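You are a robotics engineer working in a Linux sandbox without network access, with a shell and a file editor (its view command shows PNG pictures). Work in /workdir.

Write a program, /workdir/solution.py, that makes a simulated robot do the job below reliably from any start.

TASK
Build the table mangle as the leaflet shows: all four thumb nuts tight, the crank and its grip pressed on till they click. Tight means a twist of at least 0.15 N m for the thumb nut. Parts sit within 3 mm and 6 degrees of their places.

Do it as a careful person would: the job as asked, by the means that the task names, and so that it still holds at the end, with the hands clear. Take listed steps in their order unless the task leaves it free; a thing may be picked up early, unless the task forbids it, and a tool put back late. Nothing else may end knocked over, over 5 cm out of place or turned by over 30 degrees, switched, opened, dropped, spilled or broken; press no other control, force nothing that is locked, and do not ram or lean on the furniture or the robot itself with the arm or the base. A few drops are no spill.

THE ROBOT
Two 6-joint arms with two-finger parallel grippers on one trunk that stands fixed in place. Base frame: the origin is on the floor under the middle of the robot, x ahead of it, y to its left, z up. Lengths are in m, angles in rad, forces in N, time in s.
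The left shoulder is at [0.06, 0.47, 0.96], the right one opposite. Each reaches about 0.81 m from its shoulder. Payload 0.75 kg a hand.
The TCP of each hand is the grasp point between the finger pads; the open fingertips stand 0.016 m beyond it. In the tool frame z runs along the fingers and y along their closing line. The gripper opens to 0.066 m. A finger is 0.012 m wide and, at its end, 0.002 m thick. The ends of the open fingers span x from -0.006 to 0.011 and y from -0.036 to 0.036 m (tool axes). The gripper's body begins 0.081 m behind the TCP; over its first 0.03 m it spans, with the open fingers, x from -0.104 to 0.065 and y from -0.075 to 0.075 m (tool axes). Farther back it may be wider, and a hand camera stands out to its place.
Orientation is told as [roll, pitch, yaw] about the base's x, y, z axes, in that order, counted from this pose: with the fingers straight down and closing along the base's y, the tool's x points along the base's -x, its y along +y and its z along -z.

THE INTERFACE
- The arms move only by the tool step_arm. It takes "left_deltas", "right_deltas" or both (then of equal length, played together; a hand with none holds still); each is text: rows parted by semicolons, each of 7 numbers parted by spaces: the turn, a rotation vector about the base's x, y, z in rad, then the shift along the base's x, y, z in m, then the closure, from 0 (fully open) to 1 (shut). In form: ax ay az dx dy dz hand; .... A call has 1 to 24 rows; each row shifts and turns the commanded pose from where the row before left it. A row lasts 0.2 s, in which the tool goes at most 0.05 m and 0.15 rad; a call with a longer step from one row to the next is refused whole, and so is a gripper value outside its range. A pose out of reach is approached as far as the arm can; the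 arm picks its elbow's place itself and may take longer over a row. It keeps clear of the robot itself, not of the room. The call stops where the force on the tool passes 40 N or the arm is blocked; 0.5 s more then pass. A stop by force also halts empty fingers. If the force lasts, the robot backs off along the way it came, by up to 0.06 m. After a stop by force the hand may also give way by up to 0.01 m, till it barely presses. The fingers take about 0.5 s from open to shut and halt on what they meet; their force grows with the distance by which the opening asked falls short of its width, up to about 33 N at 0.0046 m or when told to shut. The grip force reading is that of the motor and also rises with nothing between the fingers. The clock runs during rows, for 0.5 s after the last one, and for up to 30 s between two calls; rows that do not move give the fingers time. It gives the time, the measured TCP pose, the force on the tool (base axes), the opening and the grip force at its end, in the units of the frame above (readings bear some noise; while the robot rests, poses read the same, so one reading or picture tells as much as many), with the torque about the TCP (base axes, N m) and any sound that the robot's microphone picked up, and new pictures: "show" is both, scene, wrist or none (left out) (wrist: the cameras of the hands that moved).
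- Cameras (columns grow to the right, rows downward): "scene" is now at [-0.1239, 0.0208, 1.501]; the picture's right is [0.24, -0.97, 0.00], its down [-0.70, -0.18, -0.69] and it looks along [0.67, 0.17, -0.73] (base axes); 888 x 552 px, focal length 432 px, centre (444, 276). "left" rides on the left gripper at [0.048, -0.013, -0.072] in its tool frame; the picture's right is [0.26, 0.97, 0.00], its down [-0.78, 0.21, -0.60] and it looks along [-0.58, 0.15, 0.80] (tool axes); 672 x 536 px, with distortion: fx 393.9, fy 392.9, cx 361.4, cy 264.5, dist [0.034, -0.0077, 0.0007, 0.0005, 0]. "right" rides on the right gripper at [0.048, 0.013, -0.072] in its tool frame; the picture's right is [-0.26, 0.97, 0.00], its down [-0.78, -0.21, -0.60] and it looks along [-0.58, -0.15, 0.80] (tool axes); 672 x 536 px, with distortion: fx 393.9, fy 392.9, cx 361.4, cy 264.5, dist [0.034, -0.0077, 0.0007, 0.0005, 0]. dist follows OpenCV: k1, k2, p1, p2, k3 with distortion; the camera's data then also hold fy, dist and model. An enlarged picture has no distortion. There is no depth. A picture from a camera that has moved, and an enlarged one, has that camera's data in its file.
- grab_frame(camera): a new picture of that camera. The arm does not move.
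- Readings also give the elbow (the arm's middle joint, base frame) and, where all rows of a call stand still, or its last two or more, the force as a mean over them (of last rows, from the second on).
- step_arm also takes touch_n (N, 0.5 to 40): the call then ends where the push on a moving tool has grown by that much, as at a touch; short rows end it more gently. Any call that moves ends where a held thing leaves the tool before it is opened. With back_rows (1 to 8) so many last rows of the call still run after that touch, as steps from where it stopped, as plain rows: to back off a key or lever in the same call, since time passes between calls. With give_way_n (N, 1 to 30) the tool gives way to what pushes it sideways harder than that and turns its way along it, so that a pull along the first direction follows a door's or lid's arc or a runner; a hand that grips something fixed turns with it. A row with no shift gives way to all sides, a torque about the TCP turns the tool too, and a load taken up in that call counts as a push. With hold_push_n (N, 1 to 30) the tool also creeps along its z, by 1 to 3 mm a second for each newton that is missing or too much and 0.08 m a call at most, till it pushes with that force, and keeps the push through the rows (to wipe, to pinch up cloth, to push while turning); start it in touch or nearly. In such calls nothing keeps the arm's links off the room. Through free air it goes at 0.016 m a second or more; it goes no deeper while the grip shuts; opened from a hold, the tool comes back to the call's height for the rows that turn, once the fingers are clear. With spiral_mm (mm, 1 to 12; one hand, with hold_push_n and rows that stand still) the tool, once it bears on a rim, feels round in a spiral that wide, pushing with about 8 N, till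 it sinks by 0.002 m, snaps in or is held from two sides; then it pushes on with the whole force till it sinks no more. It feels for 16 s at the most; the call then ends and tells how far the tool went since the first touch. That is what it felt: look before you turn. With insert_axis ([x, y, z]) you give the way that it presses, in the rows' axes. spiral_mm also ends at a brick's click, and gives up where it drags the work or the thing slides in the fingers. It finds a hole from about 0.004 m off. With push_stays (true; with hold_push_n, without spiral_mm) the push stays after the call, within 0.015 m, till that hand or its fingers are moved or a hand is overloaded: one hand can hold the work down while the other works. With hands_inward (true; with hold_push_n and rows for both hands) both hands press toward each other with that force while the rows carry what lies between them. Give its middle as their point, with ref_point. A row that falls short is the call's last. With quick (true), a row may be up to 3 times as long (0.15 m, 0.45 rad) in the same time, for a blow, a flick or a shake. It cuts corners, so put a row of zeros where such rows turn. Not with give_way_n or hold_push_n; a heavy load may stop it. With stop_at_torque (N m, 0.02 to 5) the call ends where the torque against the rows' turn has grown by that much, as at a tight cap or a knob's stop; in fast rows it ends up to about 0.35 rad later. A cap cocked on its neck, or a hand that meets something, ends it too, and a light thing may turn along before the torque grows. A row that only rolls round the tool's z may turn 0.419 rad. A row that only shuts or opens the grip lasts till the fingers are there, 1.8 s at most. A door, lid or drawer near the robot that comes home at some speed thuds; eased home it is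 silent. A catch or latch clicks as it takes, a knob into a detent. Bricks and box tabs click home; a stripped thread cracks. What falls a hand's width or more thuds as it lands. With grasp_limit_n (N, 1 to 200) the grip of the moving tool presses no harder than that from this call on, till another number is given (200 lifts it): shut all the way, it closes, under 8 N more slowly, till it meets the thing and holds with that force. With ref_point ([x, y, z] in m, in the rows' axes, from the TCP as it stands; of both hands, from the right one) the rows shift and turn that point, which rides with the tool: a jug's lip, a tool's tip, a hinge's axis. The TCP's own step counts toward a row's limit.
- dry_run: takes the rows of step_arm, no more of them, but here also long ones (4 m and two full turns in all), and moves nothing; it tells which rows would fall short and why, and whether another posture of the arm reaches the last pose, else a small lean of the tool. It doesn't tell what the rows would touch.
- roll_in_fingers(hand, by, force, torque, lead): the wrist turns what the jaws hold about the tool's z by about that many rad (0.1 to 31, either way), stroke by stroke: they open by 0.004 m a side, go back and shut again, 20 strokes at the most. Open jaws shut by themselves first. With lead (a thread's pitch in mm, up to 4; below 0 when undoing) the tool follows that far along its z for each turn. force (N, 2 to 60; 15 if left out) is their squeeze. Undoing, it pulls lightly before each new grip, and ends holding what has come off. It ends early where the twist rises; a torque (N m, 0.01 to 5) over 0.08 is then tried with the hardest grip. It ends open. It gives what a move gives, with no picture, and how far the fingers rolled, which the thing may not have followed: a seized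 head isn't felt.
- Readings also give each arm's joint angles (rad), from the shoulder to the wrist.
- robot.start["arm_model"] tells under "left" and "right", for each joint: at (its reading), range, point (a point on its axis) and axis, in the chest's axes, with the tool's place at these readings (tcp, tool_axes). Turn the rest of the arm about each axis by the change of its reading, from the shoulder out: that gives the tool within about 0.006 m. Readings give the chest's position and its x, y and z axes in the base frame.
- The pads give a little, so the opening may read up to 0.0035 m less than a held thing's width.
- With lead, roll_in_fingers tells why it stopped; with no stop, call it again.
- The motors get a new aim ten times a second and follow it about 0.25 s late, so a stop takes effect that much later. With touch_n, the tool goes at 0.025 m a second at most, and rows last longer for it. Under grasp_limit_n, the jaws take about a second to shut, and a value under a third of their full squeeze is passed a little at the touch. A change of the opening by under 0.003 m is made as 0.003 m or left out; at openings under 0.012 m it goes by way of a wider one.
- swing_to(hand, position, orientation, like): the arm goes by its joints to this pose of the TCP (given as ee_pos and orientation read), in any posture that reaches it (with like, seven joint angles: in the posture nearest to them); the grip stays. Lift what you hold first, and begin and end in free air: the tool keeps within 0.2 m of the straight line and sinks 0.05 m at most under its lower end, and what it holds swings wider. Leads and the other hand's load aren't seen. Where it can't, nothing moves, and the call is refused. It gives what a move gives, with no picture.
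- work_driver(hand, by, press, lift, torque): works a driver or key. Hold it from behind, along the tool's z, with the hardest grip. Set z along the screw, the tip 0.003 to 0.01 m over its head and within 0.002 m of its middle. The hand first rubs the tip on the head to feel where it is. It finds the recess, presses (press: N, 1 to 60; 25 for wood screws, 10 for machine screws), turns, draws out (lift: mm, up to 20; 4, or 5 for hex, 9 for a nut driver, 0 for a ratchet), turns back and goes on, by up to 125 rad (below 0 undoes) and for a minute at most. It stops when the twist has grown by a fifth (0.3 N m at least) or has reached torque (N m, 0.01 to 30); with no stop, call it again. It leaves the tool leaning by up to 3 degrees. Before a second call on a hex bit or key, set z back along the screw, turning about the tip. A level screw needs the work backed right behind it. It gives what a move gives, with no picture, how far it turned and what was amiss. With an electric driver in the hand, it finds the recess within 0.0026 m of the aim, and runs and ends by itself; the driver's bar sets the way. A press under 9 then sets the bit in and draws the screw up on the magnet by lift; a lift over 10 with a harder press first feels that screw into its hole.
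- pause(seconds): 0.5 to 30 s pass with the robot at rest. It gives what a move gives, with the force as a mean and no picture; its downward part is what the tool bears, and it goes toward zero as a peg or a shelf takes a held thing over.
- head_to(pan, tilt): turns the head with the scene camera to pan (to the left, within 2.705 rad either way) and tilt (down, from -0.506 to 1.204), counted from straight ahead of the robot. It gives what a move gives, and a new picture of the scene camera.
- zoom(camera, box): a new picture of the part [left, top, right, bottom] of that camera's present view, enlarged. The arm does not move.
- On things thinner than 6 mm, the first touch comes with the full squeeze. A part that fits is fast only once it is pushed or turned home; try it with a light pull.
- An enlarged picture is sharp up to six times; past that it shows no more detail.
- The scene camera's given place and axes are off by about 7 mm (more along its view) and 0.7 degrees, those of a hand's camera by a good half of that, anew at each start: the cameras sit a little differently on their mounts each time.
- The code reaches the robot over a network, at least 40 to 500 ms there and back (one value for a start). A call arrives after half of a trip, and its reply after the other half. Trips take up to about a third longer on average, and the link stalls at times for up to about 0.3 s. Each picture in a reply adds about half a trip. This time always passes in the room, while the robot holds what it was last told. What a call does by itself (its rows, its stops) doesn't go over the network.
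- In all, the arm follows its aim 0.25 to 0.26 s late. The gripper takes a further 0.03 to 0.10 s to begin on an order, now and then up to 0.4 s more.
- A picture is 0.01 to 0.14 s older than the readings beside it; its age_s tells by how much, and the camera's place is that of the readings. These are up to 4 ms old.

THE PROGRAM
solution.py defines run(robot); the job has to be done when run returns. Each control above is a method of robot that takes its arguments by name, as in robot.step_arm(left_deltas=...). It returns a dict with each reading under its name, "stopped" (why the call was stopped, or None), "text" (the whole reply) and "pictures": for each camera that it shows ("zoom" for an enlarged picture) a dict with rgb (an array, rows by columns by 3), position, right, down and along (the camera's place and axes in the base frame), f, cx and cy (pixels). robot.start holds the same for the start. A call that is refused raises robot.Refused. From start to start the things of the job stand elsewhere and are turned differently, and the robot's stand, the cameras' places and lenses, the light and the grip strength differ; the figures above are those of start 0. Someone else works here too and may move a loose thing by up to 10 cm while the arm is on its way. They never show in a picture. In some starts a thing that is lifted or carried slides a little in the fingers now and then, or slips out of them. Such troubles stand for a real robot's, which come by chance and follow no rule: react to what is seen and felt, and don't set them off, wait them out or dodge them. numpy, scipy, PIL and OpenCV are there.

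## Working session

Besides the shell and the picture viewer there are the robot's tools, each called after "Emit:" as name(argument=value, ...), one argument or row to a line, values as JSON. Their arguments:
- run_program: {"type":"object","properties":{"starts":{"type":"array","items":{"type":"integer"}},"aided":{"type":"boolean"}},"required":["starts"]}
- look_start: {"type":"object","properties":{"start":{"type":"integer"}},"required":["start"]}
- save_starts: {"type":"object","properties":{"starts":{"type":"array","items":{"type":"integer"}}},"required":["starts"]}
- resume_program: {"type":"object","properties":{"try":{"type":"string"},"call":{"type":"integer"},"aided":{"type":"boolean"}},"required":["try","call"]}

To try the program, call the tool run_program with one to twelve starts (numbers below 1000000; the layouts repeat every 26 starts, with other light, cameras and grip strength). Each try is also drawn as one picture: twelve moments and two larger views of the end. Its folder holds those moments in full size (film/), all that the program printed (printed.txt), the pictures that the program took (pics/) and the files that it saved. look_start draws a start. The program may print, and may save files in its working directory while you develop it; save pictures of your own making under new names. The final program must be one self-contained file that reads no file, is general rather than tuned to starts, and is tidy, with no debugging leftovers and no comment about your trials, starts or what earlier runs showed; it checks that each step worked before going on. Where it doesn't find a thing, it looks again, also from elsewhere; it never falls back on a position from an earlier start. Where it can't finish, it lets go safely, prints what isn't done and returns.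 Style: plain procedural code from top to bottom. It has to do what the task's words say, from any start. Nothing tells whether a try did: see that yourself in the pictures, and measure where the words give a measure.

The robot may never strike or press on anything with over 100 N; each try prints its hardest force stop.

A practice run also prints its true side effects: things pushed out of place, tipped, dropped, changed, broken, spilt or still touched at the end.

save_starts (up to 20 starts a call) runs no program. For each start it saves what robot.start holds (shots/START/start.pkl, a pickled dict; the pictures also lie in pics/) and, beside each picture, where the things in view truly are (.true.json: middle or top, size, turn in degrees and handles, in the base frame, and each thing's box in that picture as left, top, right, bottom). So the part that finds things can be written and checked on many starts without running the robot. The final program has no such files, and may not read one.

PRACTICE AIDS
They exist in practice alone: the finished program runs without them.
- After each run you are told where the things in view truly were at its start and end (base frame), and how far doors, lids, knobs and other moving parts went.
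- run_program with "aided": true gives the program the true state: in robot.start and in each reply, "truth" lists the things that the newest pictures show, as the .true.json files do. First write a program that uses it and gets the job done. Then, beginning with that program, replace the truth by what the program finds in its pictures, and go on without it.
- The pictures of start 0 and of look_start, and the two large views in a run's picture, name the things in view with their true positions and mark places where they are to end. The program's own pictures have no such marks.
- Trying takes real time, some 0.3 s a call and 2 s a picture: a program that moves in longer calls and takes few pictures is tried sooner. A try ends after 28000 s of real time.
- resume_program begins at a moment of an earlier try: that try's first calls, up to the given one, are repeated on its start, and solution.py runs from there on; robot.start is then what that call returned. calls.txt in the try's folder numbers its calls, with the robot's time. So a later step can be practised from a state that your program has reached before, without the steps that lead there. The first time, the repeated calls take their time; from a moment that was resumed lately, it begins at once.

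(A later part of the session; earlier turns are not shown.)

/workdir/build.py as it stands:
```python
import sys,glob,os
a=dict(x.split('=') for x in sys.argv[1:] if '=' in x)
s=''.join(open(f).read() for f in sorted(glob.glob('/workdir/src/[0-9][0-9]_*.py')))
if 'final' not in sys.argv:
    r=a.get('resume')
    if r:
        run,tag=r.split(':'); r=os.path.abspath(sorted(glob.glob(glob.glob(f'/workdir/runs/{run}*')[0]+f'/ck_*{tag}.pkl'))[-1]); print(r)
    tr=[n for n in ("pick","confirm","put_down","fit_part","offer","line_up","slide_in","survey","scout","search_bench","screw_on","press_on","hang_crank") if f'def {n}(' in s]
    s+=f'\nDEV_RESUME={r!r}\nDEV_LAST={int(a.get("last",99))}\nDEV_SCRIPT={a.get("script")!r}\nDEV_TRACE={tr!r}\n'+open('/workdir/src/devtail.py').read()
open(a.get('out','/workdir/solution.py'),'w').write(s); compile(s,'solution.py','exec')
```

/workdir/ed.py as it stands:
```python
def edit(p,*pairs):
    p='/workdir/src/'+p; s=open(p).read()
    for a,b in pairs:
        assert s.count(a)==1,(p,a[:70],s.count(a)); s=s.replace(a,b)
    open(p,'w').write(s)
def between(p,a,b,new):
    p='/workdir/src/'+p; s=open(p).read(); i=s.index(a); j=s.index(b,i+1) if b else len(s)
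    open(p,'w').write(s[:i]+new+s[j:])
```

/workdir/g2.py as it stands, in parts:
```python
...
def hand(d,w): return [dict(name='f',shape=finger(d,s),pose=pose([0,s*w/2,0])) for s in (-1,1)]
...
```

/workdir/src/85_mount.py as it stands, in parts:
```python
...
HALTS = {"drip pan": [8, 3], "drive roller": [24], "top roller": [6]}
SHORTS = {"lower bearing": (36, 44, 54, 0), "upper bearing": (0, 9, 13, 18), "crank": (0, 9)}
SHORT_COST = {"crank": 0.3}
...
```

```bash
cd /workdir && cat x3.py && cat x2.py && cat ov.py lg.py st.py dv.py
```

```text
REC=[]
STIFF=np.array([160,200,200,65,125,15.])
def rep(tag, hand):
    REC.append(dict(tag=tag,q=hand["q"].copy(),aim=hand["aim"].copy(),w=hand["wrench"].copy(),J=links(hand,hand["q"])[3],side=hand["side"])); pickle.dump(REC,open("rec.pkl","wb"))
    dlog("REP",tag, mm(tool(hand)[:3,3]), "aim-q", np.round((hand["aim"]-hand["q"])*1000), "W", np.round(hand["wrench"][:3],1), "w", mm(hand["width"]), [ (k,v) for k,v in DEV["last"].items() if not k.startswith(("left","right","chest","head","time","text","pict","stopped"))])
def fetch(step):
    for _ in range(10):
        holder = next((h for h in cell["hands"].values() if h["held"]), None)
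        if not loose_parts(cell, step[0]): search_bench(cell, step[0])
        parts = [holder["held"]] if holder else loose_parts(cell, step[0])
        routes = [(route, part) for part in parts for route in [plan(cell, part, goals_of(cell, step))] if route]
        route, part = min(routes, key=lambda o: o[0]["cost"])
        if not holder: pick(cell, part, route)
        elif "turn" not in route["stop"]: put_down(cell, holder, route["stop"]["pose"])
        else: break
    hand, goal = holder, route["stop"]
    guides = guides_of(cell, step)
    travel(cell, hand, reachable(hand, aim_for(cell, hand, step, goal, (DEPTHS[step[0]] + 25) * MM))); still_held(cell, hand, guides)
    offer(cell, hand, step, goal)
    def state():
        still_held(cell, hand, guides); dlog("height", mm(height_over(cell, step, part)), pstr(inverse(seat_of(cell, step)[0]) @ part["pose"]), "base", pstr(base["pose"]), "guide", pstr(guides[0]["pose"]))
    state()
    for h in (DEPTHS[step[0]] - 6, 8):
        glide(cell, hand, aim_for(cell, hand, step, goal, h * MM), 2.5 * MM, contact=True); rep("in %s" % h, hand); state()
    if step[0] == "crank" and (goal["cost"] or hand["pinch"] < 0.02):
        if not goal["short"]:
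            glide(cell, hand, aim_for(cell, hand, step, goal, 1 * MM), 2.5 * MM, contact=True); rep("in", hand); state()
        let_go(cell, hand, opening_for(hand, tool(hand), hand["pinch"], obstacles_for(cell, hand))[0]); part["cov"] = spread(1.5, (5, 15, 5))
        withdraw(cell, hand)
        T0 = seat_of(cell, step)[0] @ pose(-Y * height_over(cell, step, part)); v = look(cell, hand)
        fits = [search(v, [dict(part, pose=T0 @ pose(R=turn(a * Y)))], without(cell["things"], part) + bodies(hand)[:2]) for a in np.arange(-2, 2.1, 0.25)]
        dlog("height scores", [(round(f["score"], 2), f["counts"][0]) for f in fits])
        part["pose"] = max(fits, key=lambda f: f["score"])["things"][0]["pose"]; part["cov"] = spread(1.5, 5)
        look(cell, hand, [part]); dlog("height hung", pstr(inverse(seat_of(cell, step)[0]) @ part["pose"]))
        part["way"] = -Y
        route = plan(cell, part, [g for g in goals_of(cell, step) if not g["cost"]]); hand, goal = route["hand"], route["stop"]
        dlog("height take", take_hold(cell, part, route)); state()
    for h in (4, 0):
        glide(cell, hand, aim_for(cell, hand, step, goal, h * MM), 2.5 * MM, contact=True); rep("in %s" % h, hand); state()
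    way = -seat_of(cell, step)[1]
    for F in (3, 6, 9, 12, 15, 18, 22, 26):
        if "click" in DEV.get("heard", ""): break
        J = links(hand, hand["q"])[3]; arm = part["pose"][:3, 3] - tool(hand)[:3, 3]
        tq = J.T @ np.r_[way * F, np.cross(arm, way * F)]
        q = hand["q"] + tq / STIFF + np.sign(tq) * friction_of(hand, hand["q"]) * 0.7
        r = send(cell, hand, [(hand["aim"] + q) / 2, q, q, q]); rep("push %s" % F, hand); DEV["heard"] = r["text"]
        for t in cell["things"]:
            if t.get("mounted") or t["name"] == "base": t["cov"] = spread((1.5, 2.5, 0.3), 0.6)
        state()
        if base["pose"][1, 3] - y0 > 8 * MM: break
    DEV["heard"] = ""
    let_go(cell, hand, opening_for(hand, tool(hand), hand["pinch"], obstacles_for(cell, hand))[0]); part["cov"] = spread(1.5, 5)
    withdraw(cell, hand); look(cell, hand, [part]); dlog("height", pstr(inverse(seat_of(cell, step)[0]) @ part["pose"]))
    part["mounted"] = True; cell["mounted"][step[:2]] = part; part["cov"] = spread(0.5, 2)
base = cell["things"][2]; y0 = 0
fetch(STEPS[16]); y0 = base["pose"][1, 3]
fetch(STEPS[17])
REC=[]
def rep(tag, hand):
    REC.append(dict(tag=tag,q=hand["q"].copy(),aim=hand["aim"].copy(),w=hand["wrench"].copy(),J=links(hand,hand["q"])[3],side=hand["side"])); pickle.dump(REC,open("rec.pkl","wb"))
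    dlog("REP",tag, mm(tool(hand)[:3,3]), "aim-q", np.round((hand["aim"]-hand["q"])*1000), "W", np.round(hand["wrench"][:3],1), np.round(hand["wrench"][3:]*100), "tw %.2f"%twist_of(hand), "w", mm(hand["width"]), DEV["last"].get(hand["side"]+"_gripper_force"))
def nut_on(step):
    for _ in range(8):
        holder = next((h for h in cell["hands"].values() if h["held"]), None)
        parts = [holder["held"]] if holder else loose_parts(cell, "thumb nut")
        routes = [(route, part) for part in parts for route in [plan(cell, part, goals_of(cell, step))] if route]
        route, part = min(routes, key=lambda o: o[0]["cost"])
        if not holder: pick(cell, part, route)
        elif "turn" not in route["stop"]: put_down(cell, holder, route["stop"]["pose"])
        else: break
    hand, goal = holder, route["stop"]
    guides = guides_of(cell, step)
    travel(cell, hand, reachable(hand, aim_for(cell, hand, step, goal, 32 * MM))); still_held(cell, hand, guides)
    offer(cell, hand, step, goal)
    glide(cell, hand, aim_for(cell, hand, step, goal, 4 * MM), 1.5 * MM, contact=True); rep("down", hand)
    still_held(cell, hand, guides); dlog("height", mm(height_over(cell, step, part)), pstr(inverse(seat_of(cell, step)[0]) @ part["pose"]), "q", hand["q"]*1000)
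    seat = seat_of(cell, step)[0]; R = tool(hand)[:3,:3]; grip = hand["width"]
    glide(cell, hand, nudge(np.r_[0,0,-1*MM,0,0,-0.7], part["pose"][:3,3]) @ tool(hand), 8*MM, contact=True); rep("first", hand)
    let_go(cell, hand, grip + 9*MM)
    part["pose"] = pose(height_over(cell, step, part) * Z) @ seat
    glide(cell, hand, around_nut(part, R), 12*MM)
    part["mounted"]=True; cell["mounted"][step[:2]] = part
    dlog("spin", spin_down(cell, hand, part, seat, R, grip), "swing", swing_room(cell, hand, part, R, grip+9*MM), "tilt", np.degrees(np.arccos(-R[2,2])))
    watch_nut(cell, hand, part, seat)
    for sq in (1.5, 3, 20):
        settle(cell, hand, around_nut(part, R) @ pose(-0.8*MM*X), 1.2 * MM, NUT_POINT, 0.01, 0.5 * Z)
        set_fingers(cell, hand, grip - sq*MM); rep("shut %s" % sq, hand)
        for k in range(4):
            glide(cell, hand, nudge(np.r_[0, 0, 0, -0.15 * seat[:3, 2]], part["pose"][:3, 3]) @ tool(hand), 4 * MM, contact=True); rep("orbit", hand)
        let_go(cell, hand, grip + 9*MM); glide(cell, hand, around_nut(part, R), 12*MM); watch_nut(cell, hand, part, seat)
    return hand, part, seat, R, grip
_w = watch_nut
def watch_nut(cell, hand, nut, seat):
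    h = _w(cell, hand, nut, seat); dlog("watch", h and mm(h), "in tool", mm(carry(inverse(tool(hand)) @ nut["pose"], 7.5*MM*Z))); return h
spin_down.__globals__["watch_nut"] = watch_nut
ok = do_step(cell, STEPS[11]); dlog("BAR", ok)
hand, part, seat, R, grip = nut_on(("thumb nut", (-1, 1), [("frame", -1), ("top bar", 0)]))
settle(cell, hand, around_nut(part, R) @ pose(-0.8*MM*X), 1.2 * MM, NUT_POINT, 0.01, 0.5 * Z)
set_fingers(cell, hand, 0); rep("shut", hand)
a0 = hand["aim"].copy()
for j, amounts in ((0, (20, 50, -20, -50, 0)), (3, (40, -40, 0)), (4, (20, -20, 0)), (2, (10, -10, 0)), (1, (15, -15, 0)), (5, (20, -20, 0))):
    for a in amounts:
        q = a0.copy(); q[j] += a / 1000
        send(cell, hand, [q, q, q]); rep("j%d %d" % (j, a), hand)
let_go(cell, hand, grip + 9*MM); watch_nut(cell, hand, part, seat)
withdraw(cell, hand)
from dev import *
d=glob.glob(f'runs/{sys.argv[1]}*')[0]; ims=[]; lab=[]; S=float(os.environ.get('S',1))
F=sorted(glob.glob(d+'/ov/*.jpg')); N=np.array([int(f[-8:-4]) for f in F])
for a in sys.argv[2:]:
    k=np.abs(N-int(a)).argmin(); im=Image.open(F[k]); im=im.point(lambda v:255*(v/255)**.8); ims.append(im.resize((int(im.width*S),int(im.height*S)),Image.LANCZOS)); lab.append(N[k])
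sheet(ims,cols=min(len(ims),2 if S>.8 else 3 if S>.55 else 4),labels=lab)
import sys,glob,re
d=glob.glob(f'/workdir/runs/{sys.argv[1]}*')[0]; a,b=int(sys.argv[2]),int(sys.argv[3]); pat=sys.argv[4] if len(sys.argv)>4 else ''
for l in open(d+'/log.txt'):
    try: n=int(l[:5])
    except: 
        if a<=n<=b: print(l.rstrip())
        continue
    if a<=n<=b and re.search(pat,l):
        l=l[:5]+l[10:].strip(); l=re.sub(r'\[\s+','[',l); l=re.sub(r'\s+\]',']',l); l=re.sub(r'\s+',' ',l); l=re.sub(r'(?<![\d])-?0\.(?!\d)','0',l); l=re.sub(r'\| \w[\w ]* 0.00/0 \[.*?\] \[.*?\]','',l)
        l=re.sub(r'\[(-?0(\.[012])? ?){3}\]','~',l); l=re.sub(r' F \[.*?\]','',l) if len(sys.argv)<6 else l; l=re.sub(r' \d+\.\ds','',l)
        print(l[:200])
import sys,glob,re
for d in sorted(glob.glob(f'/workdir/runs/{sys.argv[1]}*')):
    L=open(d+'/log.txt').read().split('\n'); out=[]; cur=None
    for l in L:
        m=re.search(r'^\s*(\d+).*=== STEP (\d+)',l)
        if m: cur=[f's{m[2]}@{m[1]}']; out.append(cur); continue
        if cur is None: cur=['pre']; out.append(cur)
        for k,t in (('pick = False','pickF'),('slide_in = False','slideF'),('fit_part = False','fitF'),('PUT_DOWN','relay'),('SURVEY','survey'),('STOPPED','STOP'),('LOST','LOST'),('s None','noplan'),('Traceback','CRASH'),('seated False','unseated'),('screw_on = False','screwF'),('press_on = False','pressF'),('SLIP','slip'),('DROP','drop')):
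            if k in l and not (t=='survey' and cur[0]=='pre'): cur.append(t)
    def fmt(c):
        r=[]
        for t in c[1:]:
            if r and r[-1][0]==t: r[-1][1]+=1
            else: r.append([t,1])
        return c[0]+('['+' '.join(t+(str(n) if n>1 else '') for t,n in r)+']' if r else '')
    print(d.split('/')[-1],' '.join(map(fmt,out)),'|',L[-2][:50])
from dev import *
import time
os.system('python build.py out=/tmp/s.py'); V={}; exec(open('/tmp/s.py').read(),V); globals().update({k:v for k,v in V.items() if k[0]!='_'})
def ck(run,tag): 
    d=glob.glob(f'runs/{run}*')[0]; return d,dload(sorted(glob.glob(d+f'/ck_*{tag}.pkl'))[-1])
def pics(d): return sorted(glob.glob(d+'/pics/*.png'),key=lambda f:int(os.path.basename(f).split('_')[0]))
```

```bash
cd /workdir && ls runs runs/024_start4 && python lg.py 024 909 1100 | cut -c1-220 | tail -70
```

```text
runs:
002_start1
004_start0
005_start1
006_start1
007_start0
007_start10
007_start11
007_start12
007_start2
007_start3
007_start4
007_start5
007_start6
007_start7
007_start8
007_start9
008_start13
008_start14
008_start15
008_start16
008_start17
008_start18
008_start19
008_start20
008_start21
008_start22
008_start23
008_start25
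009_start1
009_start28
009_start55
010_start1
011_start1
012_start2
013_start1
013_start2
013_start4
014_start4
015_start4
016_start1
016_start2
016_start4
017_start4
018_start4
019_start4
020_start4
021_start4
022_start4
023_start4
024_start4

runs/024_start4:
calls.txt
ck_0960_end.pkl
film
film.png
log.txt
moves.pkl
ov
pics
printed.txt
rec.pkl
solution.py
 914 move r 23 by [163.6 345.9 -254.1] miss [0 0.5 -4.9]
 914 CONFIRM
 915 look r [2.9 -1.5 -2.3] [-0.3 0 -1.] | crank 0.56/204 [-0.3 0.1 -0.1] [0.4 0 0.5]
 915 confirm = True
 916 fingers 28.5 -> 28.8 0.0
 917 move r 4 by [9.8 2.3 -18.4] miss [0.3 -2.1 1.4]
 918 look r [0.1 -0.1 -0.4] ~ | crank 0.56/239 ~ [0.3 -0.1 0]
 921 settle [-0.5 2. -0.5 0 0 0] -> 0.7 in 3
 922 move r 3 by [7.3 0.9 -15.6] miss [0.4 -0.6 1.1]
 923 look r [0.2 0 -0.5] ~ | crank 0.57/277 ~ ~
 925 settle [-0.3 0.6 -0.8 0 0 0] -> 0.8 in 2
 926 fingers 0.0 -> 20.9 33.2
 927 move r 8 by [0 0 45.] miss [-0.7 -1.6 -3.3]
 928 look r [0.4 -0.2 -1.] ~ | held 0.54/253 [-0.1 -0.3 0.1] [0.8 -0.1 -0.2]
 928 pick = True
 928 plan crank [-20.5 -307.9 52.7] [-10.4 -84.8 -11.8] right cost 7.5 n1 w22 z@pick [4. 1. -9.] z@stop [8. 2. -6.] goal
 929 move r 13 by [16.5 149.2 18.3] miss [-0.2 0 -2.1]
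 930 look r [4.9 -1.6 3.6] [0.2 -0.9 -0.8] | held 0.50/252 ~ ~ | drive rol 0.46/104 [-0.1 0.1 0.3] ~
 930 OFFER
 931 move r 3 by [-3.8 14. -2.6] miss [1.9 -1.8 0.2]
 932 look r [0.2 0.7 -0.3] ~ | held 0.52/253 ~ ~ | drive rol 0.43/116 ~ ~
 932 LINE_UP
 932 line_up = True
 933 move r 2 by [-1.8 10.1 0.1] miss [-0.6 0.6 1.4]
 934 look r ~ ~ | held 0.54/253 ~ ~ | drive rol 0.43/81 ~ ~
 934 LINE_UP
 938 settle [0.7 -0.2 -1.2 0.2 0.1 -0.1] -> 0.5 in 4
 939 look r ~ ~ | held 0.52/253 ~ ~ | drive rol 0.46/85 ~ ~
 939 line_up = True
 939 offer = True
 940 look r ~ ~ | held 0.54/252 ~ ~ | drive rol 0.46/86 ~ ~
 940 height 23.9 [0.1 -23.9 0.2] [0.1 -114. -0.1] base ~ ~ guide [0.5 1.1 76.9] [0.3 -0.2 0]
 941 move r 4 by [-0.2 10. -0.2] miss [2.2 -2.2 0.6] C
 941 REP in 14 [-9.4 -134.1 85.4] aim-q [2. -3. 8. -10. -14. 9.] W [-1.1 -0.1 -0.5] w 20.9 []
 942 look r [0.8 -0.4 -1.1] ~ | held 0.53/257 [-0.4 -0.2 0.3] [0.7 -2.1 -0.5] | drive rol 0.46/76 ~ ~
 942 height 16.8 [2.6 -16.8 -0.5] [1.7 -115.4 0.1] base ~ ~ guide [0.5 1.1 77.] [0.3 -0.2 0]
 943 move r 4 by [-2.6 9.3 0.8] miss [2.1 -2.3 -0.6] C
 943 REP in 8 [-9.5 -127.4 84.5] aim-q [3. -3. 2. 6. -7. -3.] W [-1.1 -1.7 -3.4] w 20.9 []
 944 look r [-1.1 -0.5 0.2] ~ | held 0.54/255 ~ ~ | drive rol 0.60/62 ~ ~
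 944 height 10.6 [0.6 -10.6 -0.4] [-0.7 -114.9 0] base ~ ~ guide [0.6 0.9 77.] [0.3 -0.2 0]
 946 fingers 36.0 -> 36.0 0.2
 947 move r 3 by [-9.5 -1.5 7.1] miss [0.9 1.1 2.2]
 948 move r 3 by [-26.3 -4.2 19.4] miss [0.4 2.2 0.8]
 949 look r [0.3 -0.9 0.5] [0.6 -0.1 -0.3]
 949 height scores [(np.float64(0.39), np.int64(172)), (np.float64(0.35), np.int64(160)), (np.float64(0.28), np.int64(162)), (np.float64(0.33), np.int64(153)), (np.float64(0.25), np.int64(159)), (np.f
 950 look r ~ ~ | crank 0.44/171 [-0.6 1.4 0.2] [-1.2 0.1 -2.4]
 950 height hung [-0.2 -5.3 14.8] [-7.2 -68.1 -2.8]
 950 plan crank [0.5 -117.8 91.3] [-7. -68.1 -2.9] right cost 5.0 n1 w13 z@pick [4. 9. -2.] z@stop [0 9. -3.] goal
 951 fingers 66.0 -> 65.9 0.0
 954 move r 58 by [39.4 -60.1 -19.9] miss [-1.1 -2.3 -0.2]
 955 look r [0.3 0.8 5.8] [0.6 -0.8 0] | crank 0.19/138 ~ ~
 956 fingers 27.2 -> 27.0 0.0
 957 move r 6 by [14.9 25. -11.3] miss [-1.6 1.8 -3.6]
 958 look r [1.1 1.7 1.2] [0.3 0.2 0.6] | crank 0.19/249 ~ ~
 959 move r 3 by [-4.8 -10.8 2.3] miss [1.9 0.3 0.3]
 960 move r 2 by [-6.8 -15.2 3.3] miss [-1.4 0.5 0.1]
 960 height take False
 960 Traceback (most recent call last):
  File "solution.py", line 2046, in run
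    if DEV_SCRIPT: return exec(open("/workdir/" + DEV_SCRIPT).read(), dict(globals(), cell=cell, robot=robot))
                          ~~~~^^^^^^^^^^^^^^^^^^^^^^^^^^^^^^^^^^^^^^^^^^^^^^^^^^^^^^^^^^^^^^^^^^^^^^^^^^^^^^^^
  File "<string>", line 56, in <module>
  File "<string>", line 37, in fetch
  File "<string>", line 21, in state
  File "solution.py", line 1667, in still_held
    part["cov"] = part["cov"] + slip_of(hand, 0.7, 1.2)
                  ~~~~^^^^^^^
TypeError: 'NoneType' object is not subscriptable

 960 END real 117 cpu 17
```

View /workdir/start0/pics/000_scene.png

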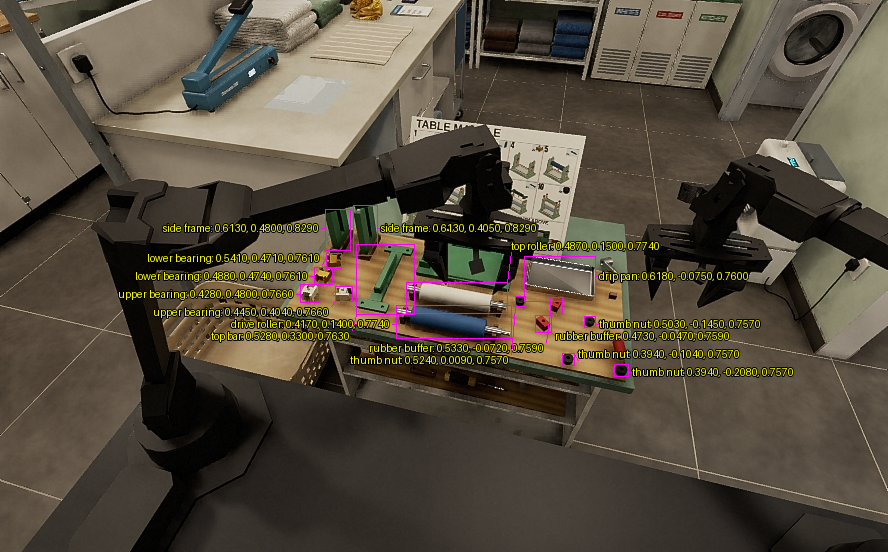

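```bash
cd /workdir && S=1 python ov.py 024 944 949 955 958
```

```text
(no output)
```

View /workdir/pics/m.png

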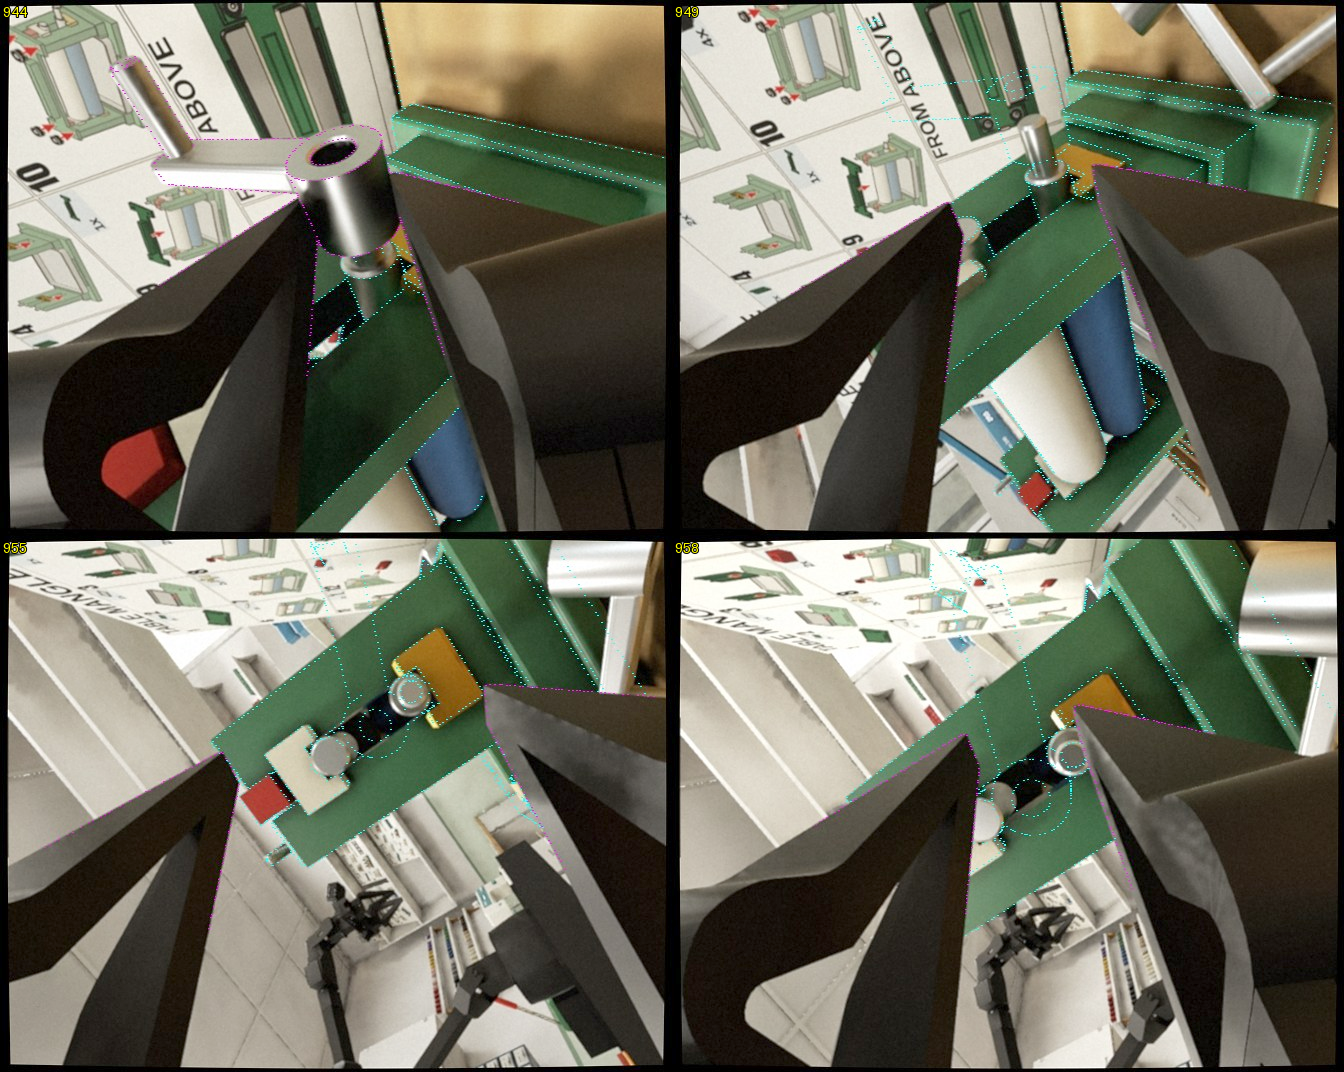

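```bash
cd /workdir && python - <<'E'
from ed import *
edit('x3.py',('if step[0] == "crank" and (goal["cost"] or hand["pinch"] < 0.02):','if step[0] == "crank" and hand["pinch"] < 0.02:'))
edit('src/85_mount.py',('"crank": (0, 9)}','"crank": (0,)}'))
E
python build.py resume=016_start4:s11 script=x3.py
```

```text
/workdir/runs/016_start4/ck_0909_s11.pklTraceback (most recent call last):
  File "<stdin>", line 2, in <module>
  File "/workdir/ed.py", line 2, in edit
    p='/workdir/src/'+p; s=open(p).read()
                           ~~~~^^^
FileNotFoundError: [Errno 2] No such file or directory: '/workdir/src/x3.py'
```

Emit:
resume_program(
  try="016_start4",
  call=909,
)

```text
start 4: the program ran to its end; ended at 1281 s after 62 calls; force stops 0; side effects: none; picture: runs/025_start4/film.png
truly, at the start (base frame, m): drip pan middle [0.518, -0.075, 0.76], turned -90.0 degrees; side frame middle [0.513, 0.405, 0.829], turned -90.0 degrees; lower bearing middle [0.44, 0.431, 0.761], turned 107.0 degrees; upper bearing middle [0.343, 0.422, 0.766], turned 57.0 degrees; rubber buffer middle [0.426, -0.014, 0.759], turned 106.0 degrees; side frame middle [0.513, 0.48, 0.829], turned -90.0 degrees; lower bearing middle [0.285, 0.455, 0.761], turned -3.0 degrees; upper bearing middle [0.401, 0.495, 0.766], turned -171.0 degrees; rubber buffer middle [0.37, -0.204, 0.759], turned 8.0 degrees; drive roller middle [0.317, 0.14, 0.774], turned 0.0 degrees; top roller middle [0.387, 0.15, 0.774], turned 0.0 degrees; top bar middle [0.428, 0.33, 0.763], turned 0.0 degrees; thumb nut middle [0.404, -0.082, 0.757], turned -139.0 degrees; thumb nut middle [0.342, -0.091, 0.757], turned 160.0 degrees; thumb nut middle [0.31, -0.043, 0.757], turned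 135.0 degrees; thumb nut middle [0.3, -0.179, 0.757], turned -92.0 degrees
truly, at the end (base frame, m): drip pan middle [0.51, 0.147, 0.776], turned -90.0 degrees; side frame middle [0.509, 0.244, 0.845], turned -90.0 degrees; lower bearing middle [0.509, 0.055, 0.813], turned -90.0 degrees; upper bearing middle [0.509, 0.244, 0.883], turned 90.0 degrees; rubber buffer middle [0.51, 0.055, 0.901], turned 90.0 degrees; side frame middle [0.51, 0.054, 0.845], turned -90.0 degrees; lower bearing middle [0.509, 0.245, 0.813], turned 90.0 degrees; upper bearing middle [0.51, 0.055, 0.883], turned -90.0 degrees; rubber buffer middle [0.509, 0.245, 0.902], turned -91.0 degrees; drive roller middle [0.51, 0.141, 0.826], turned 0.0 degrees; top roller middle [0.509, 0.15, 0.866], turned 0.0 degrees; top bar middle [0.428, 0.33, 0.763], turned 0.0 degrees; thumb nut middle [0.404, -0.082, 0.757], turned -139.0 degrees; thumb nut middle [0.342, -0.091, 0.757], turned 160.0 degrees; thumb nut middle [0.31, -0.043, 0.757], turned 135.0 degrees; thumb nut middle [0.3, -0.179, 0.757], turned -92.0 degrees
CRASH TypeError("'NoneType' object is not subscriptable")
```

```bash
cd /workdir && python - <<'E' && python build.py resume=016_start4:s11 script=x3.py
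from ed import *
edit('../x3.py',('if step[0] == "crank" and (goal["cost"] or hand["pinch"] < 0.02):','if step[0] == "crank" and hand["pinch"] < 0.02:'))
edit('85_mount.py',('"crank": (0, 9)}','"crank": (0,)}'))
E
cat ed.py
```

```text
/workdir/runs/016_start4/ck_0909_s11.pkl
def edit(p,*pairs):
    p='/workdir/src/'+p; s=open(p).read()
    for a,b in pairs:
        assert s.count(a)==1,(p,a[:70],s.count(a)); s=s.replace(a,b)
    open(p,'w').write(s)
def between(p,a,b,new):
    p='/workdir/src/'+p; s=open(p).read(); i=s.index(a); j=s.index(b,i+1) if b else len(s)
    open(p,'w').write(s[:i]+new+s[j:])
```

Emit:
resume_program(
  try="016_start4",
  call=909,
)

```text
start 4: the program ran to its end; ended at 1319 s after 78 calls; force stops 0; side effects: none; picture: runs/026_start4/film.png
truly, at the start (base frame, m): drip pan middle [0.518, -0.075, 0.76], turned -90.0 degrees; side frame middle [0.513, 0.405, 0.829], turned -90.0 degrees; lower bearing middle [0.44, 0.431, 0.761], turned 107.0 degrees; upper bearing middle [0.343, 0.422, 0.766], turned 57.0 degrees; rubber buffer middle [0.426, -0.014, 0.759], turned 106.0 degrees; side frame middle [0.513, 0.48, 0.829], turned -90.0 degrees; lower bearing middle [0.285, 0.455, 0.761], turned -3.0 degrees; upper bearing middle [0.401, 0.495, 0.766], turned -171.0 degrees; rubber buffer middle [0.37, -0.204, 0.759], turned 8.0 degrees; drive roller middle [0.317, 0.14, 0.774], turned 0.0 degrees; top roller middle [0.387, 0.15, 0.774], turned 0.0 degrees; top bar middle [0.428, 0.33, 0.763], turned 0.0 degrees; thumb nut middle [0.404, -0.082, 0.757], turned -139.0 degrees; thumb nut middle [0.342, -0.091, 0.757], turned 160.0 degrees; thumb nut middle [0.31, -0.043, 0.757], turned 135.0 degrees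; thumb nut middle [0.3, -0.179, 0.757], turned -92.0 degrees
truly, at the end (base frame, m): drip pan middle [0.51, 0.147, 0.776], turned -90.0 degrees; side frame middle [0.509, 0.244, 0.845], turned -90.0 degrees; lower bearing middle [0.509, 0.055, 0.813], turned -90.0 degrees; upper bearing middle [0.508, 0.244, 0.883], turned 90.0 degrees; rubber buffer middle [0.51, 0.054, 0.901], turned 90.0 degrees; side frame middle [0.51, 0.054, 0.845], turned -90.0 degrees; lower bearing middle [0.509, 0.245, 0.813], turned 90.0 degrees; upper bearing middle [0.51, 0.054, 0.883], turned -90.0 degrees; rubber buffer middle [0.509, 0.244, 0.902], turned -90.0 degrees; drive roller middle [0.51, 0.141, 0.826], turned 0.0 degrees; top roller middle [0.509, 0.15, 0.866], turned 0.0 degrees; top bar middle [0.428, 0.33, 0.763], turned 0.0 degrees; thumb nut middle [0.342, -0.091, 0.757], turned 160.0 degrees; thumb nut middle [0.31, -0.043, 0.757], turned 135.0 degrees; thumb nut middle [0.3, -0.179, 0.757], turned -92.0 degrees; crank middle [0.537, 0.015, 0.759], turned 19.0 degrees
CRASH TypeError("'NoneType' object is not subscriptable")
```

```bash
cd /workdir && python lg.py 026 938 1200 'height|REP|TEXT|STOP|plan|pick|Trace|Error' | cut -c1-200
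```

```text
 941 plan crank [-38.3 -241.4 11.] [0 -85.7 0] right cost 7.3 n1 w8 z@pick [-1. 5. -9.] z@stop [4. 5. -8.] goal
 956 pick = True
 956 plan crank [-39.3 -241.4 51.3] [-1.3 -87.5 -0.5] right cost 4.3 n1 w8 z@pick [-1. 5. -9.] z@stop [3. 5. -8.] goal
 967 height 22.9 [-0.7 -22.9 0.1] [0.7 -114.5 -0.2] base ~ ~ guide [0.7 1.1 76.3] ~
 968 REP in 14 [43.1 -169.3 111.4] aim-q [7. 6. -9. 2. -3. 9.] W [1.1 -3.5 -1.7] w 6.8 []
 969 height 21.3 [0.5 -21.3 2.7] [3.9 -116.2 -2.8] base ~ ~ guide [0.7 1.1 76.3] ~
 970 REP in 8 [47.7 -161.5 113.3] aim-q [11. 6. 3. 10. -12. 6.] W [-19.8 -19.4 -2.2] w 6.8 []
 971 height 18.2 [4.1 -18.2 4.2] [-2. -114.4 1.4] base ~ ~ guide [0.7 1.1 76.3] ~
 972 REP in [50.7 -157.3 109.6] aim-q [18. 15. -20. 10. 3. 13.] W [-2.9 -9.4 -2.1] w 7.9 []
 973 height 17.2 [5.6 -17.2 4.7] [-1.1 -114.3 0.5] base ~ ~ guide [0.7 1.1 76.3] ~
 978 height scores [(np.float64(0.3), np.int64(188)), (np.float64(0.29), np.int64(197)), (np.float64(0.35), np.int64(159)), (np.float64(0.33), np.int64(164)), (np.float64(0.31), np.int64(153)), (np.fl
 979 height hung [4.2 -19. 8.] [-2.7 -61.3 0.5]
 979 plan crank [5. -130.8 84.4] [-2.6 -61.3 0.5] right cost 2.1 n1 w22 z@pick [8. 5. -2.] z@stop [2. 5. -8.] goal
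 987 height take False
 987 Traceback (most recent call last):
  File "solution.py", line 2046, in run
    if DEV_SCRIPT: return exec(open("/workdir/" + DEV_SCRIPT).read(), dict(globals(), cell=cell, robot=robot))
                          ~~~~^^^^^^^^^^^^^^^^^^^^^^^^^^^^^^^^^^^^^^^^^^^^^^^^^^^^^^^^^^^^^^^^^^^^^^^^^^^^^^^^
  File "<string>", line 56, in <module>
  File "<string>", line 37, in fetch
  File "<string>", line 21, in state
  File "solution.py", line 1667, in still_held
    part["cov"] = part["cov"] + slip_of(hand, 0.7, 1.2)
                  ~~~~^^^^^^^
TypeError: 'NoneType' object is not subscriptable
```

```bash
cd /workdir && python - <<'E' && python build.py resume=016_start4:s11 script=x3.py
from ed import *
edit('85_mount.py',('"crank": (0,)}','"crank": (0, 9)}'))
E
```

```text
/workdir/runs/016_start4/ck_0909_s11.pkl
```

Emit:
resume_program(
  try="016_start4",
  call=909,
)

```text
start 4: the program ran to its end; ended at 1315 s after 101 calls; force stops 3, the hardest at 40 N; side effects: none; picture: runs/027_start4/film.png
truly, at the start (base frame, m): drip pan middle [0.518, -0.075, 0.76], turned -90.0 degrees; side frame middle [0.513, 0.405, 0.829], turned -90.0 degrees; lower bearing middle [0.44, 0.431, 0.761], turned 107.0 degrees; upper bearing middle [0.343, 0.422, 0.766], turned 57.0 degrees; rubber buffer middle [0.426, -0.014, 0.759], turned 106.0 degrees; side frame middle [0.513, 0.48, 0.829], turned -90.0 degrees; lower bearing middle [0.285, 0.455, 0.761], turned -3.0 degrees; upper bearing middle [0.401, 0.495, 0.766], turned -171.0 degrees; rubber buffer middle [0.37, -0.204, 0.759], turned 8.0 degrees; drive roller middle [0.317, 0.14, 0.774], turned 0.0 degrees; top roller middle [0.387, 0.15, 0.774], turned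 0.0 degrees; top bar middle [0.428, 0.33, 0.763], turned 0.0 degrees; thumb nut middle [0.404, -0.082, 0.757], turned -139.0 degrees; thumb nut middle [0.342, -0.091, 0.757], turned 160.0 degrees; thumb nut middle [0.31, -0.043, 0.757], turned 135.0 degrees; thumb nut middle [0.3, -0.179, 0.757], turned -92.0 degrees
truly, at the end (base frame, m): drip pan middle [0.51, 0.148, 0.776], turned -90.0 degrees; side frame middle [0.509, 0.248, 0.845], turned -90.0 degrees; lower bearing middle [0.51, 0.056, 0.813], turned -89.0 degrees; upper bearing middle [0.508, 0.249, 0.883], turned 90.0 degrees; rubber buffer middle [0.51, 0.055, 0.901], turned 90.0 degrees; side frame middle [0.51, 0.055, 0.845], turned -90.0 degrees; lower bearing middle [0.508, 0.247, 0.814], turned 90.0 degrees; upper bearing middle [0.509, 0.055, 0.883], turned -90.0 degrees; rubber buffer middle [0.508, 0.249, 0.902], turned -90.0 degrees; drive roller middle [0.51, 0.144, 0.826], turned 180.0 degrees; top roller middle [0.509, 0.153, 0.866], turned 1.0 degrees; top bar middle [0.428, 0.33, 0.763], turned 0.0 degrees; thumb nut middle [0.404, -0.082, 0.757], turned -139.0 degrees; thumb nut middle [0.342, -0.091, 0.757], turned 160.0 degrees; thumb nut middle [0.31, -0.043, 0.757], turned 136.0 degrees; thumb nut middle [0.3, -0.179, 0.757], turned -91.0 degrees
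```

```bash
cd /workdir && python lg.py 027 938 1200 'height|REP|TEXT|STOP|plan|pick|Trace|Error' | cut -c1-200
```

```text
 938 REP in 4 [-10. -124.5 84.] aim-q [2. 2. -6. 9. 0 -5.] W [-4.9 -8.6 -2.2] w 20.9 []
 939 height 5.9 [0.8 -5.9 0.1] [-0.3 -114.8 0.2] base ~ ~ guide [0.6 1. 76.8] [0.4 -0.2 0]
 940 REP in 0 [-9.1 -121.3 83.7] aim-q [3. -1. -1. 6. -7. 1.] W [-6.8 -14.1 -0.2] w 20.9 []
 941 height 2.9 [1.6 -2.9 -0.5] [-0.5 -114.8 0.3] base ~ ~ guide [0.5 1.1 76.8] [0.4 -0.2 0]
 942 REP push 3 [-9.6 -119.2 85.9] aim-q [8. -17. -2. -1. -5. 4.] W [-5.9 -14.8 -5.9] w 20.9 []
 943 height 2.9 [0.4 -2.9 0.3] [0.6 -115.1 -0.4] base [-0.9 -0.1 0] [-0.3 0.1 -0.1] guide [0.8 3.1 76.8] [-0.4 -0.2 0.2]
 944 REP push 6 [-10.2 -117.7 87.7] aim-q [15. -19. -8. 1. -12. 2.] W [-2. -9.7 -6.2] w 20.9 []
 945 height 3.1 [-0.7 -3.1 0.6] [0.7 -115.5 -0.6] base [-1.5 -1.2 0] [-0.5 0.2 -0.1] guide [1.3 4.9 76.8] [-1. -0.2 0.3]
 946 REP push 9 [-9.8 -116.6 88.1] aim-q [26. -23. -9. -5. -15. 8.] W [-5.5 -18.8 -5.1] w 20.9 []
 947 height 3.1 [-0.5 -3.1 0.6] [0.7 -116. -0.5] base [-1.7 -1.1 0] [-0.4 0.2 -0.1] guide [1.4 5.7 76.8] [-1.4 -0.2 0.3]
 948 REP push 12 [-9.2 -115.7 89.9] aim-q [34. -24. -11. -8. -23. 4.] W [-4.1 -20.6 -5.2] w 20.9 []
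 949 height 2.6 [-0.5 -2.6 0.6] [0.6 -116.3 -1.1] base [-1.7 -1.2 0] [-0.4 0.2 -0.1] guide [1.8 5.8 76.8] [-2. -0.2 0.4]
 950 TEXT step_arm heard: snap
 950 REP push 15 [-9.5 -114.7 90.6] aim-q [41. -25. -18. -4. -26. 8.] W [-7.1 -25. -5.6] w 21.2 [('heard', 'snap')]
 951 height 2.7 [-1.4 -2.7 0.4] [0.5 -116.8 -1.] base [-1.9 -1.5 0] [-0.3 0.1 0.1] guide [2.1 7. 76.8] [-2.6 -0.2 0.6]
 952 REP push 18 [-9.1 -114. 91.3] aim-q [50. -28. -19. -8. -33. 5.] W [-3.5 -25.3 -6.3] w 21.2 []
 953 height 3.0 [-1.6 -3. 0.4] [0.4 -117.2 -1.] base [-1.8 -1.3 0] ~ guide [2.4 7.9 76.8] [-3. -0.2 0.7]
 954 STOPPED step_arm stopped in row 4 (right hand): the force on the tool passed its limit at 40 N (the readings are from after the stop); the commanded pose is now the measured one
 954 TEXT step_arm stops so far: 1, the hardest at 40 N
 954 REP push 22 [-8.7 -114.5 92.3] aim-q [0 0 0 0 0 0] W [-5.2 -7.9 2.8] w 21.2 [('stops so far', '1, the hardest at 40 N')]
 955 height 3.9 [-2.5 -3.9 0.8] [0.1 -117.4 -1.2] base [-1.6 -1.7 0] ~ guide [3. 7.8 76.9] [-3.1 -0.2 1.]
 956 STOPPED step_arm stopped in row 3 (right hand): the force on the tool passed its limit at 40 N (the readings are from after the stop); the commanded pose is now the measured one
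 956 TEXT step_arm stops so far: 2, the hardest at 40 N
 956 REP push 26 [-9. -115. 91.4] aim-q [0 0 0 0 0 0] W [1.2 3.4 -0.6] w 20.9 [('stops so far', '2, the hardest at 40 N')]
 957 height 4.2 [-2.8 -4.2 0.4] [-0.5 -118.1 0] base [-1.4 -1.6 0] ~ guide [3. 7.4 77.] [-2.7 -0.2 1.]
 958 TEXT step_arm stops so far: 2, the hardest at 40 N
 959 TEXT step_arm stops so far: 2, the hardest at 40 N
 960 TEXT step_arm stops so far: 2, the hardest at 40 N
 961 TEXT step_arm stops so far: 2, the hardest at 40 N
 962 height [-2.8 -4.2 -0.3] [-0.5 -118. 0]
 962 plan grip [-96.6 -267.4 10.5] [-0.5 0.1 -16.9] right cost 0.4 n1 w22 z@pick [0 2. -10.] z@stop [7. 1. -7.] goal
 963 TEXT step_arm stops so far: 2, the hardest at 40 N
 964 TEXT step_arm stops so far: 2, the hardest at 40 N
 966 TEXT step_arm stops so far: 2, the hardest at 40 N
 967 TEXT step_arm stops so far: 2, the hardest at 40 N
 969 TEXT step_arm stops so far: 2, the hardest at 40 N
 971 TEXT step_arm stops so far: 2, the hardest at 40 N
 972 TEXT step_arm stops so far: 2, the hardest at 40 N
 973 TEXT step_arm stops so far: 2, the hardest at 40 N
 974 pick = True
 974 plan grip [-100.6 -265.5 56.7] [-0.4 -0.2 -16.4] right cost 0.4 n1 w22 z@pick [1. 2. -10.] z@stop [7. 1. -7.] goal
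 975 TEXT step_arm stops so far: 2, the hardest at 40 N
 977 TEXT step_arm stops so far: 2, the hardest at 40 N
 979 TEXT step_arm stops so far: 2, the hardest at 40 N
 981 height 26.4 [-0.3 -26.4 -0.3] [-1.1 74.6 -0.4] base [-1.2 -1.1 0.2] [-0.1 -0.3 0.1] guide [1.9 -110. 82.4] [-1. -117.8 3.4]
 982 TEXT step_arm stops so far: 2, the hardest at 40 N
 982 REP in 18.3 [41.5 -175.3 116.5] aim-q [7. 5. -17. 10. 3. -9.] W [0.6 -0.1 -1.] w 20.5 [('stops so far', '2, the hardest at 40 N')]
 983 height 24.6 [-4.1 -24.6 -0.3] [-0.8 75.4 0.4] base [-1.2 -1.1 0.2] [-0.1 -0.3 0.1] guide [1.9 -110. 82.4] [-1. -117.8 3.4]
 984 TEXT step_arm stops so far: 2, the hardest at 40 N
 984 REP in 8 [46.7 -173.1 113.3] aim-q [19. 0 -14. 10. -11. 3.] W [-12.3 -20.4 -2.2] w 20.5 [('stops so far', '2, the hardest at 40 N')]
 985 height 22.6 [-8. -22.6 -2.8] [-1.5 75.3 1.4] base [-1.2 -1.1 0.2] [-0.1 -0.3 0.1] guide [1.9 -110. 82.4] [-1. -117.8 3.4]
 986 TEXT step_arm stops so far: 2, the hardest at 40 N
 986 REP in 4 [49.4 -172.5 111.5] aim-q [25. -3. -11. 9. -15. 6.] W [-3.8 -10.3 -2.7] w 20.5 [('stops so far', '2, the hardest at 40 N')]
 987 height 24.3 [-7.5 -24.3 -5.] [-2.8 75.4 2.2] base [-1.2 -1.1 0.2] [-0.1 -0.3 0.1] guide [1.5 -110.2 82.6] [-0.1 -117.5 3.7]
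 988 STOPPED step_arm stopped in row 12 (right hand): the force on the tool passed its limit at 40 N (the readings are from after the stop); the commanded pose is now the measured one
 988 TEXT step_arm stops so far: 3, the hardest at 40 N
 988 REP in 0 [52.5 -174.1 111.2] aim-q [0 0 0 0 0 0] W [-5.1 -7.2 0.6] w 20.5 [('stops so far', '3, the hardest at 40 N')]
 989 height 26.6 [-15. -26.6 -7.2] [-0.4 75.6 1.4] base [-1.2 -1.1 0.2] [-0.1 -0.3 0.1] guide [1.5 -110.2 82.6] [-0.1 -117.5 3.7]
 990 TEXT step_arm stops so far: 3, the hardest at 40 N
 990 REP push 3 [52.2 -176.6 104.6] aim-q [11. -19. -19. 7. 4. -8.] W [4.4 2.2 -6.4] w 20.5 [('stops so far', '3, the hardest at 40 N')]
 991 height 29.3 [-19.6 -29.3 -4.7] [0 75.9 1.4] base [-1.2 -1.1 0.2] [-0.1 -0.3 0.1] guide [-0.1 -108.2 82.5] [-0.1 -117.6 3.8]
 992 TEXT step_arm stops so far: 3, the hardest at 40 N
 992 REP push 6 [52.9 -176.2 104.6] aim-q [21. -19. -10. 10. -2. -2.] W [14.8 10.9 -3.9] w 20.5 [('stops so far', '3, the hardest at 40 N')]
 993 height 28.6 [-19.6 -28.6 -5.4] [0.4 75.6 1.1] base [-1.2 -1.1 0.2] [-0.1 -0.3 0.1] guide [-0.1 -108.2 82.5] [-0.1 -117.6 3.8]
 994 TEXT step_arm stops so far: 3, the hardest at 40 N
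 994 REP push 9 [53.1 -176.1 105.1] aim-q [30. -19. -12. 13. -14. -7.] W [13. 5.6 -3.8] w 20.5 [('stops so far', '3, the hardest at 40 N')]
 995 height 28.8 [-19.3 -28.8 -5.7] [0.3 75.6 0.8] base [-1.2 -1.1 0.2] [-0.1 -0.3 0.1] guide [-0.1 -107.8 82.4] [-0.2 -117.6 3.8]
 996 TEXT step_arm stops so far: 3, the hardest at 40 N
 996 REP push 12 [53.2 -175.7 105.5] aim-q [40. -19. -19. 19. -11. -6.] W [15.4 5.7 -2.4] w 20.5 [('stops so far', '3, the hardest at 40 N')]
 997 height 28.4 [-18.9 -28.4 -6.] [0.6 75.4 0.7] base [-1.2 -1.1 0.2] [-0.1 -0.3 0.1] guide [-0.1 -107.8 82.4] [-0.2 -117.6 3.8]
 998 TEXT step_arm stops so far: 3, the hardest at 40 N
 998 REP push 15 [53.2 -175.4 105.2] aim-q [50. -22. -17. 15. -21. 1.] W [17.1 4.6 -5.2] w 20.5 [('stops so far', '3, the hardest at 40 N')]
 999 height 27.9 [-19.2 -27.9 -6.1] [0.8 75.4 0.7] base [-1.2 -1.1 0.2] [-0.1 -0.3 0.1] guide [-0.1 -107.8 82.4] [-0.2 -117.6 3.8]
1000 TEXT step_arm stops so far: 3, the hardest at 40 N
1000 REP push 18 [53.6 -174.8 105.1] aim-q [60. -21. -23. 22. -21. 1.] W [9.7 -7.7 -4.8] w 20.5 [('stops so far', '3, the hardest at 40 N')]
1001 height 27.3 [-19.3 -27.3 -6.4] [1.2 75.1 0.9] base [-1.2 -1.1 0.2] [-0.1 -0.3 0.1] guide [-0.1 -107.8 82.4] [-0.2 -117.6 3.8]
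1002 TEXT step_arm stops so far: 3, the hardest at 40 N
1002 REP push 22 [54.9 -173.8 106.] aim-q [73. -23. -23. 24. -27. -1.] W [15.6 -4.4 -3.8] w 20.5 [('stops so far', '3, the hardest at 40 N')]
1003 height 26.6 [-18.8 -26.6 -7.5] [1.7 74.8 1.1] base [-1.2 -1.1 0.2] [-0.1 -0.3 0.1] guide [-0.1 -107.8 82.4] [-0.2 -117.6 3.8]
1004 TEXT step_arm stops so far: 3, the hardest at 40 N
1004 REP push 26 [57. -172.8 107.2] aim-q [90. -25. -24. 21. -27. 6.] W [7.5 -18.9 -4.6] w 20.5 [('stops so far', '3, the hardest at 40 N')]
1005 height 19.2 [-14.4 -19.2 -11.6] [1. 74.4 2.3] base [-1.2 -1.1 0.2] [-0.1 -0.3 0.1] guide [-0.6 -109.5 82.5] [-0.2 -117.5 3.7]
1006 TEXT step_arm stops so far: 3, the hardest at 40 N
1007 TEXT step_arm stops so far: 3, the hardest at 40 N
1008 TEXT step_arm stops so far: 3, the hardest at 40 N
1009 TEXT step_arm stops so far: 3, the hardest at 40 N
1010 height [-18.2 -20.7 -9.4] [-3.6 75.2 3.6]
```

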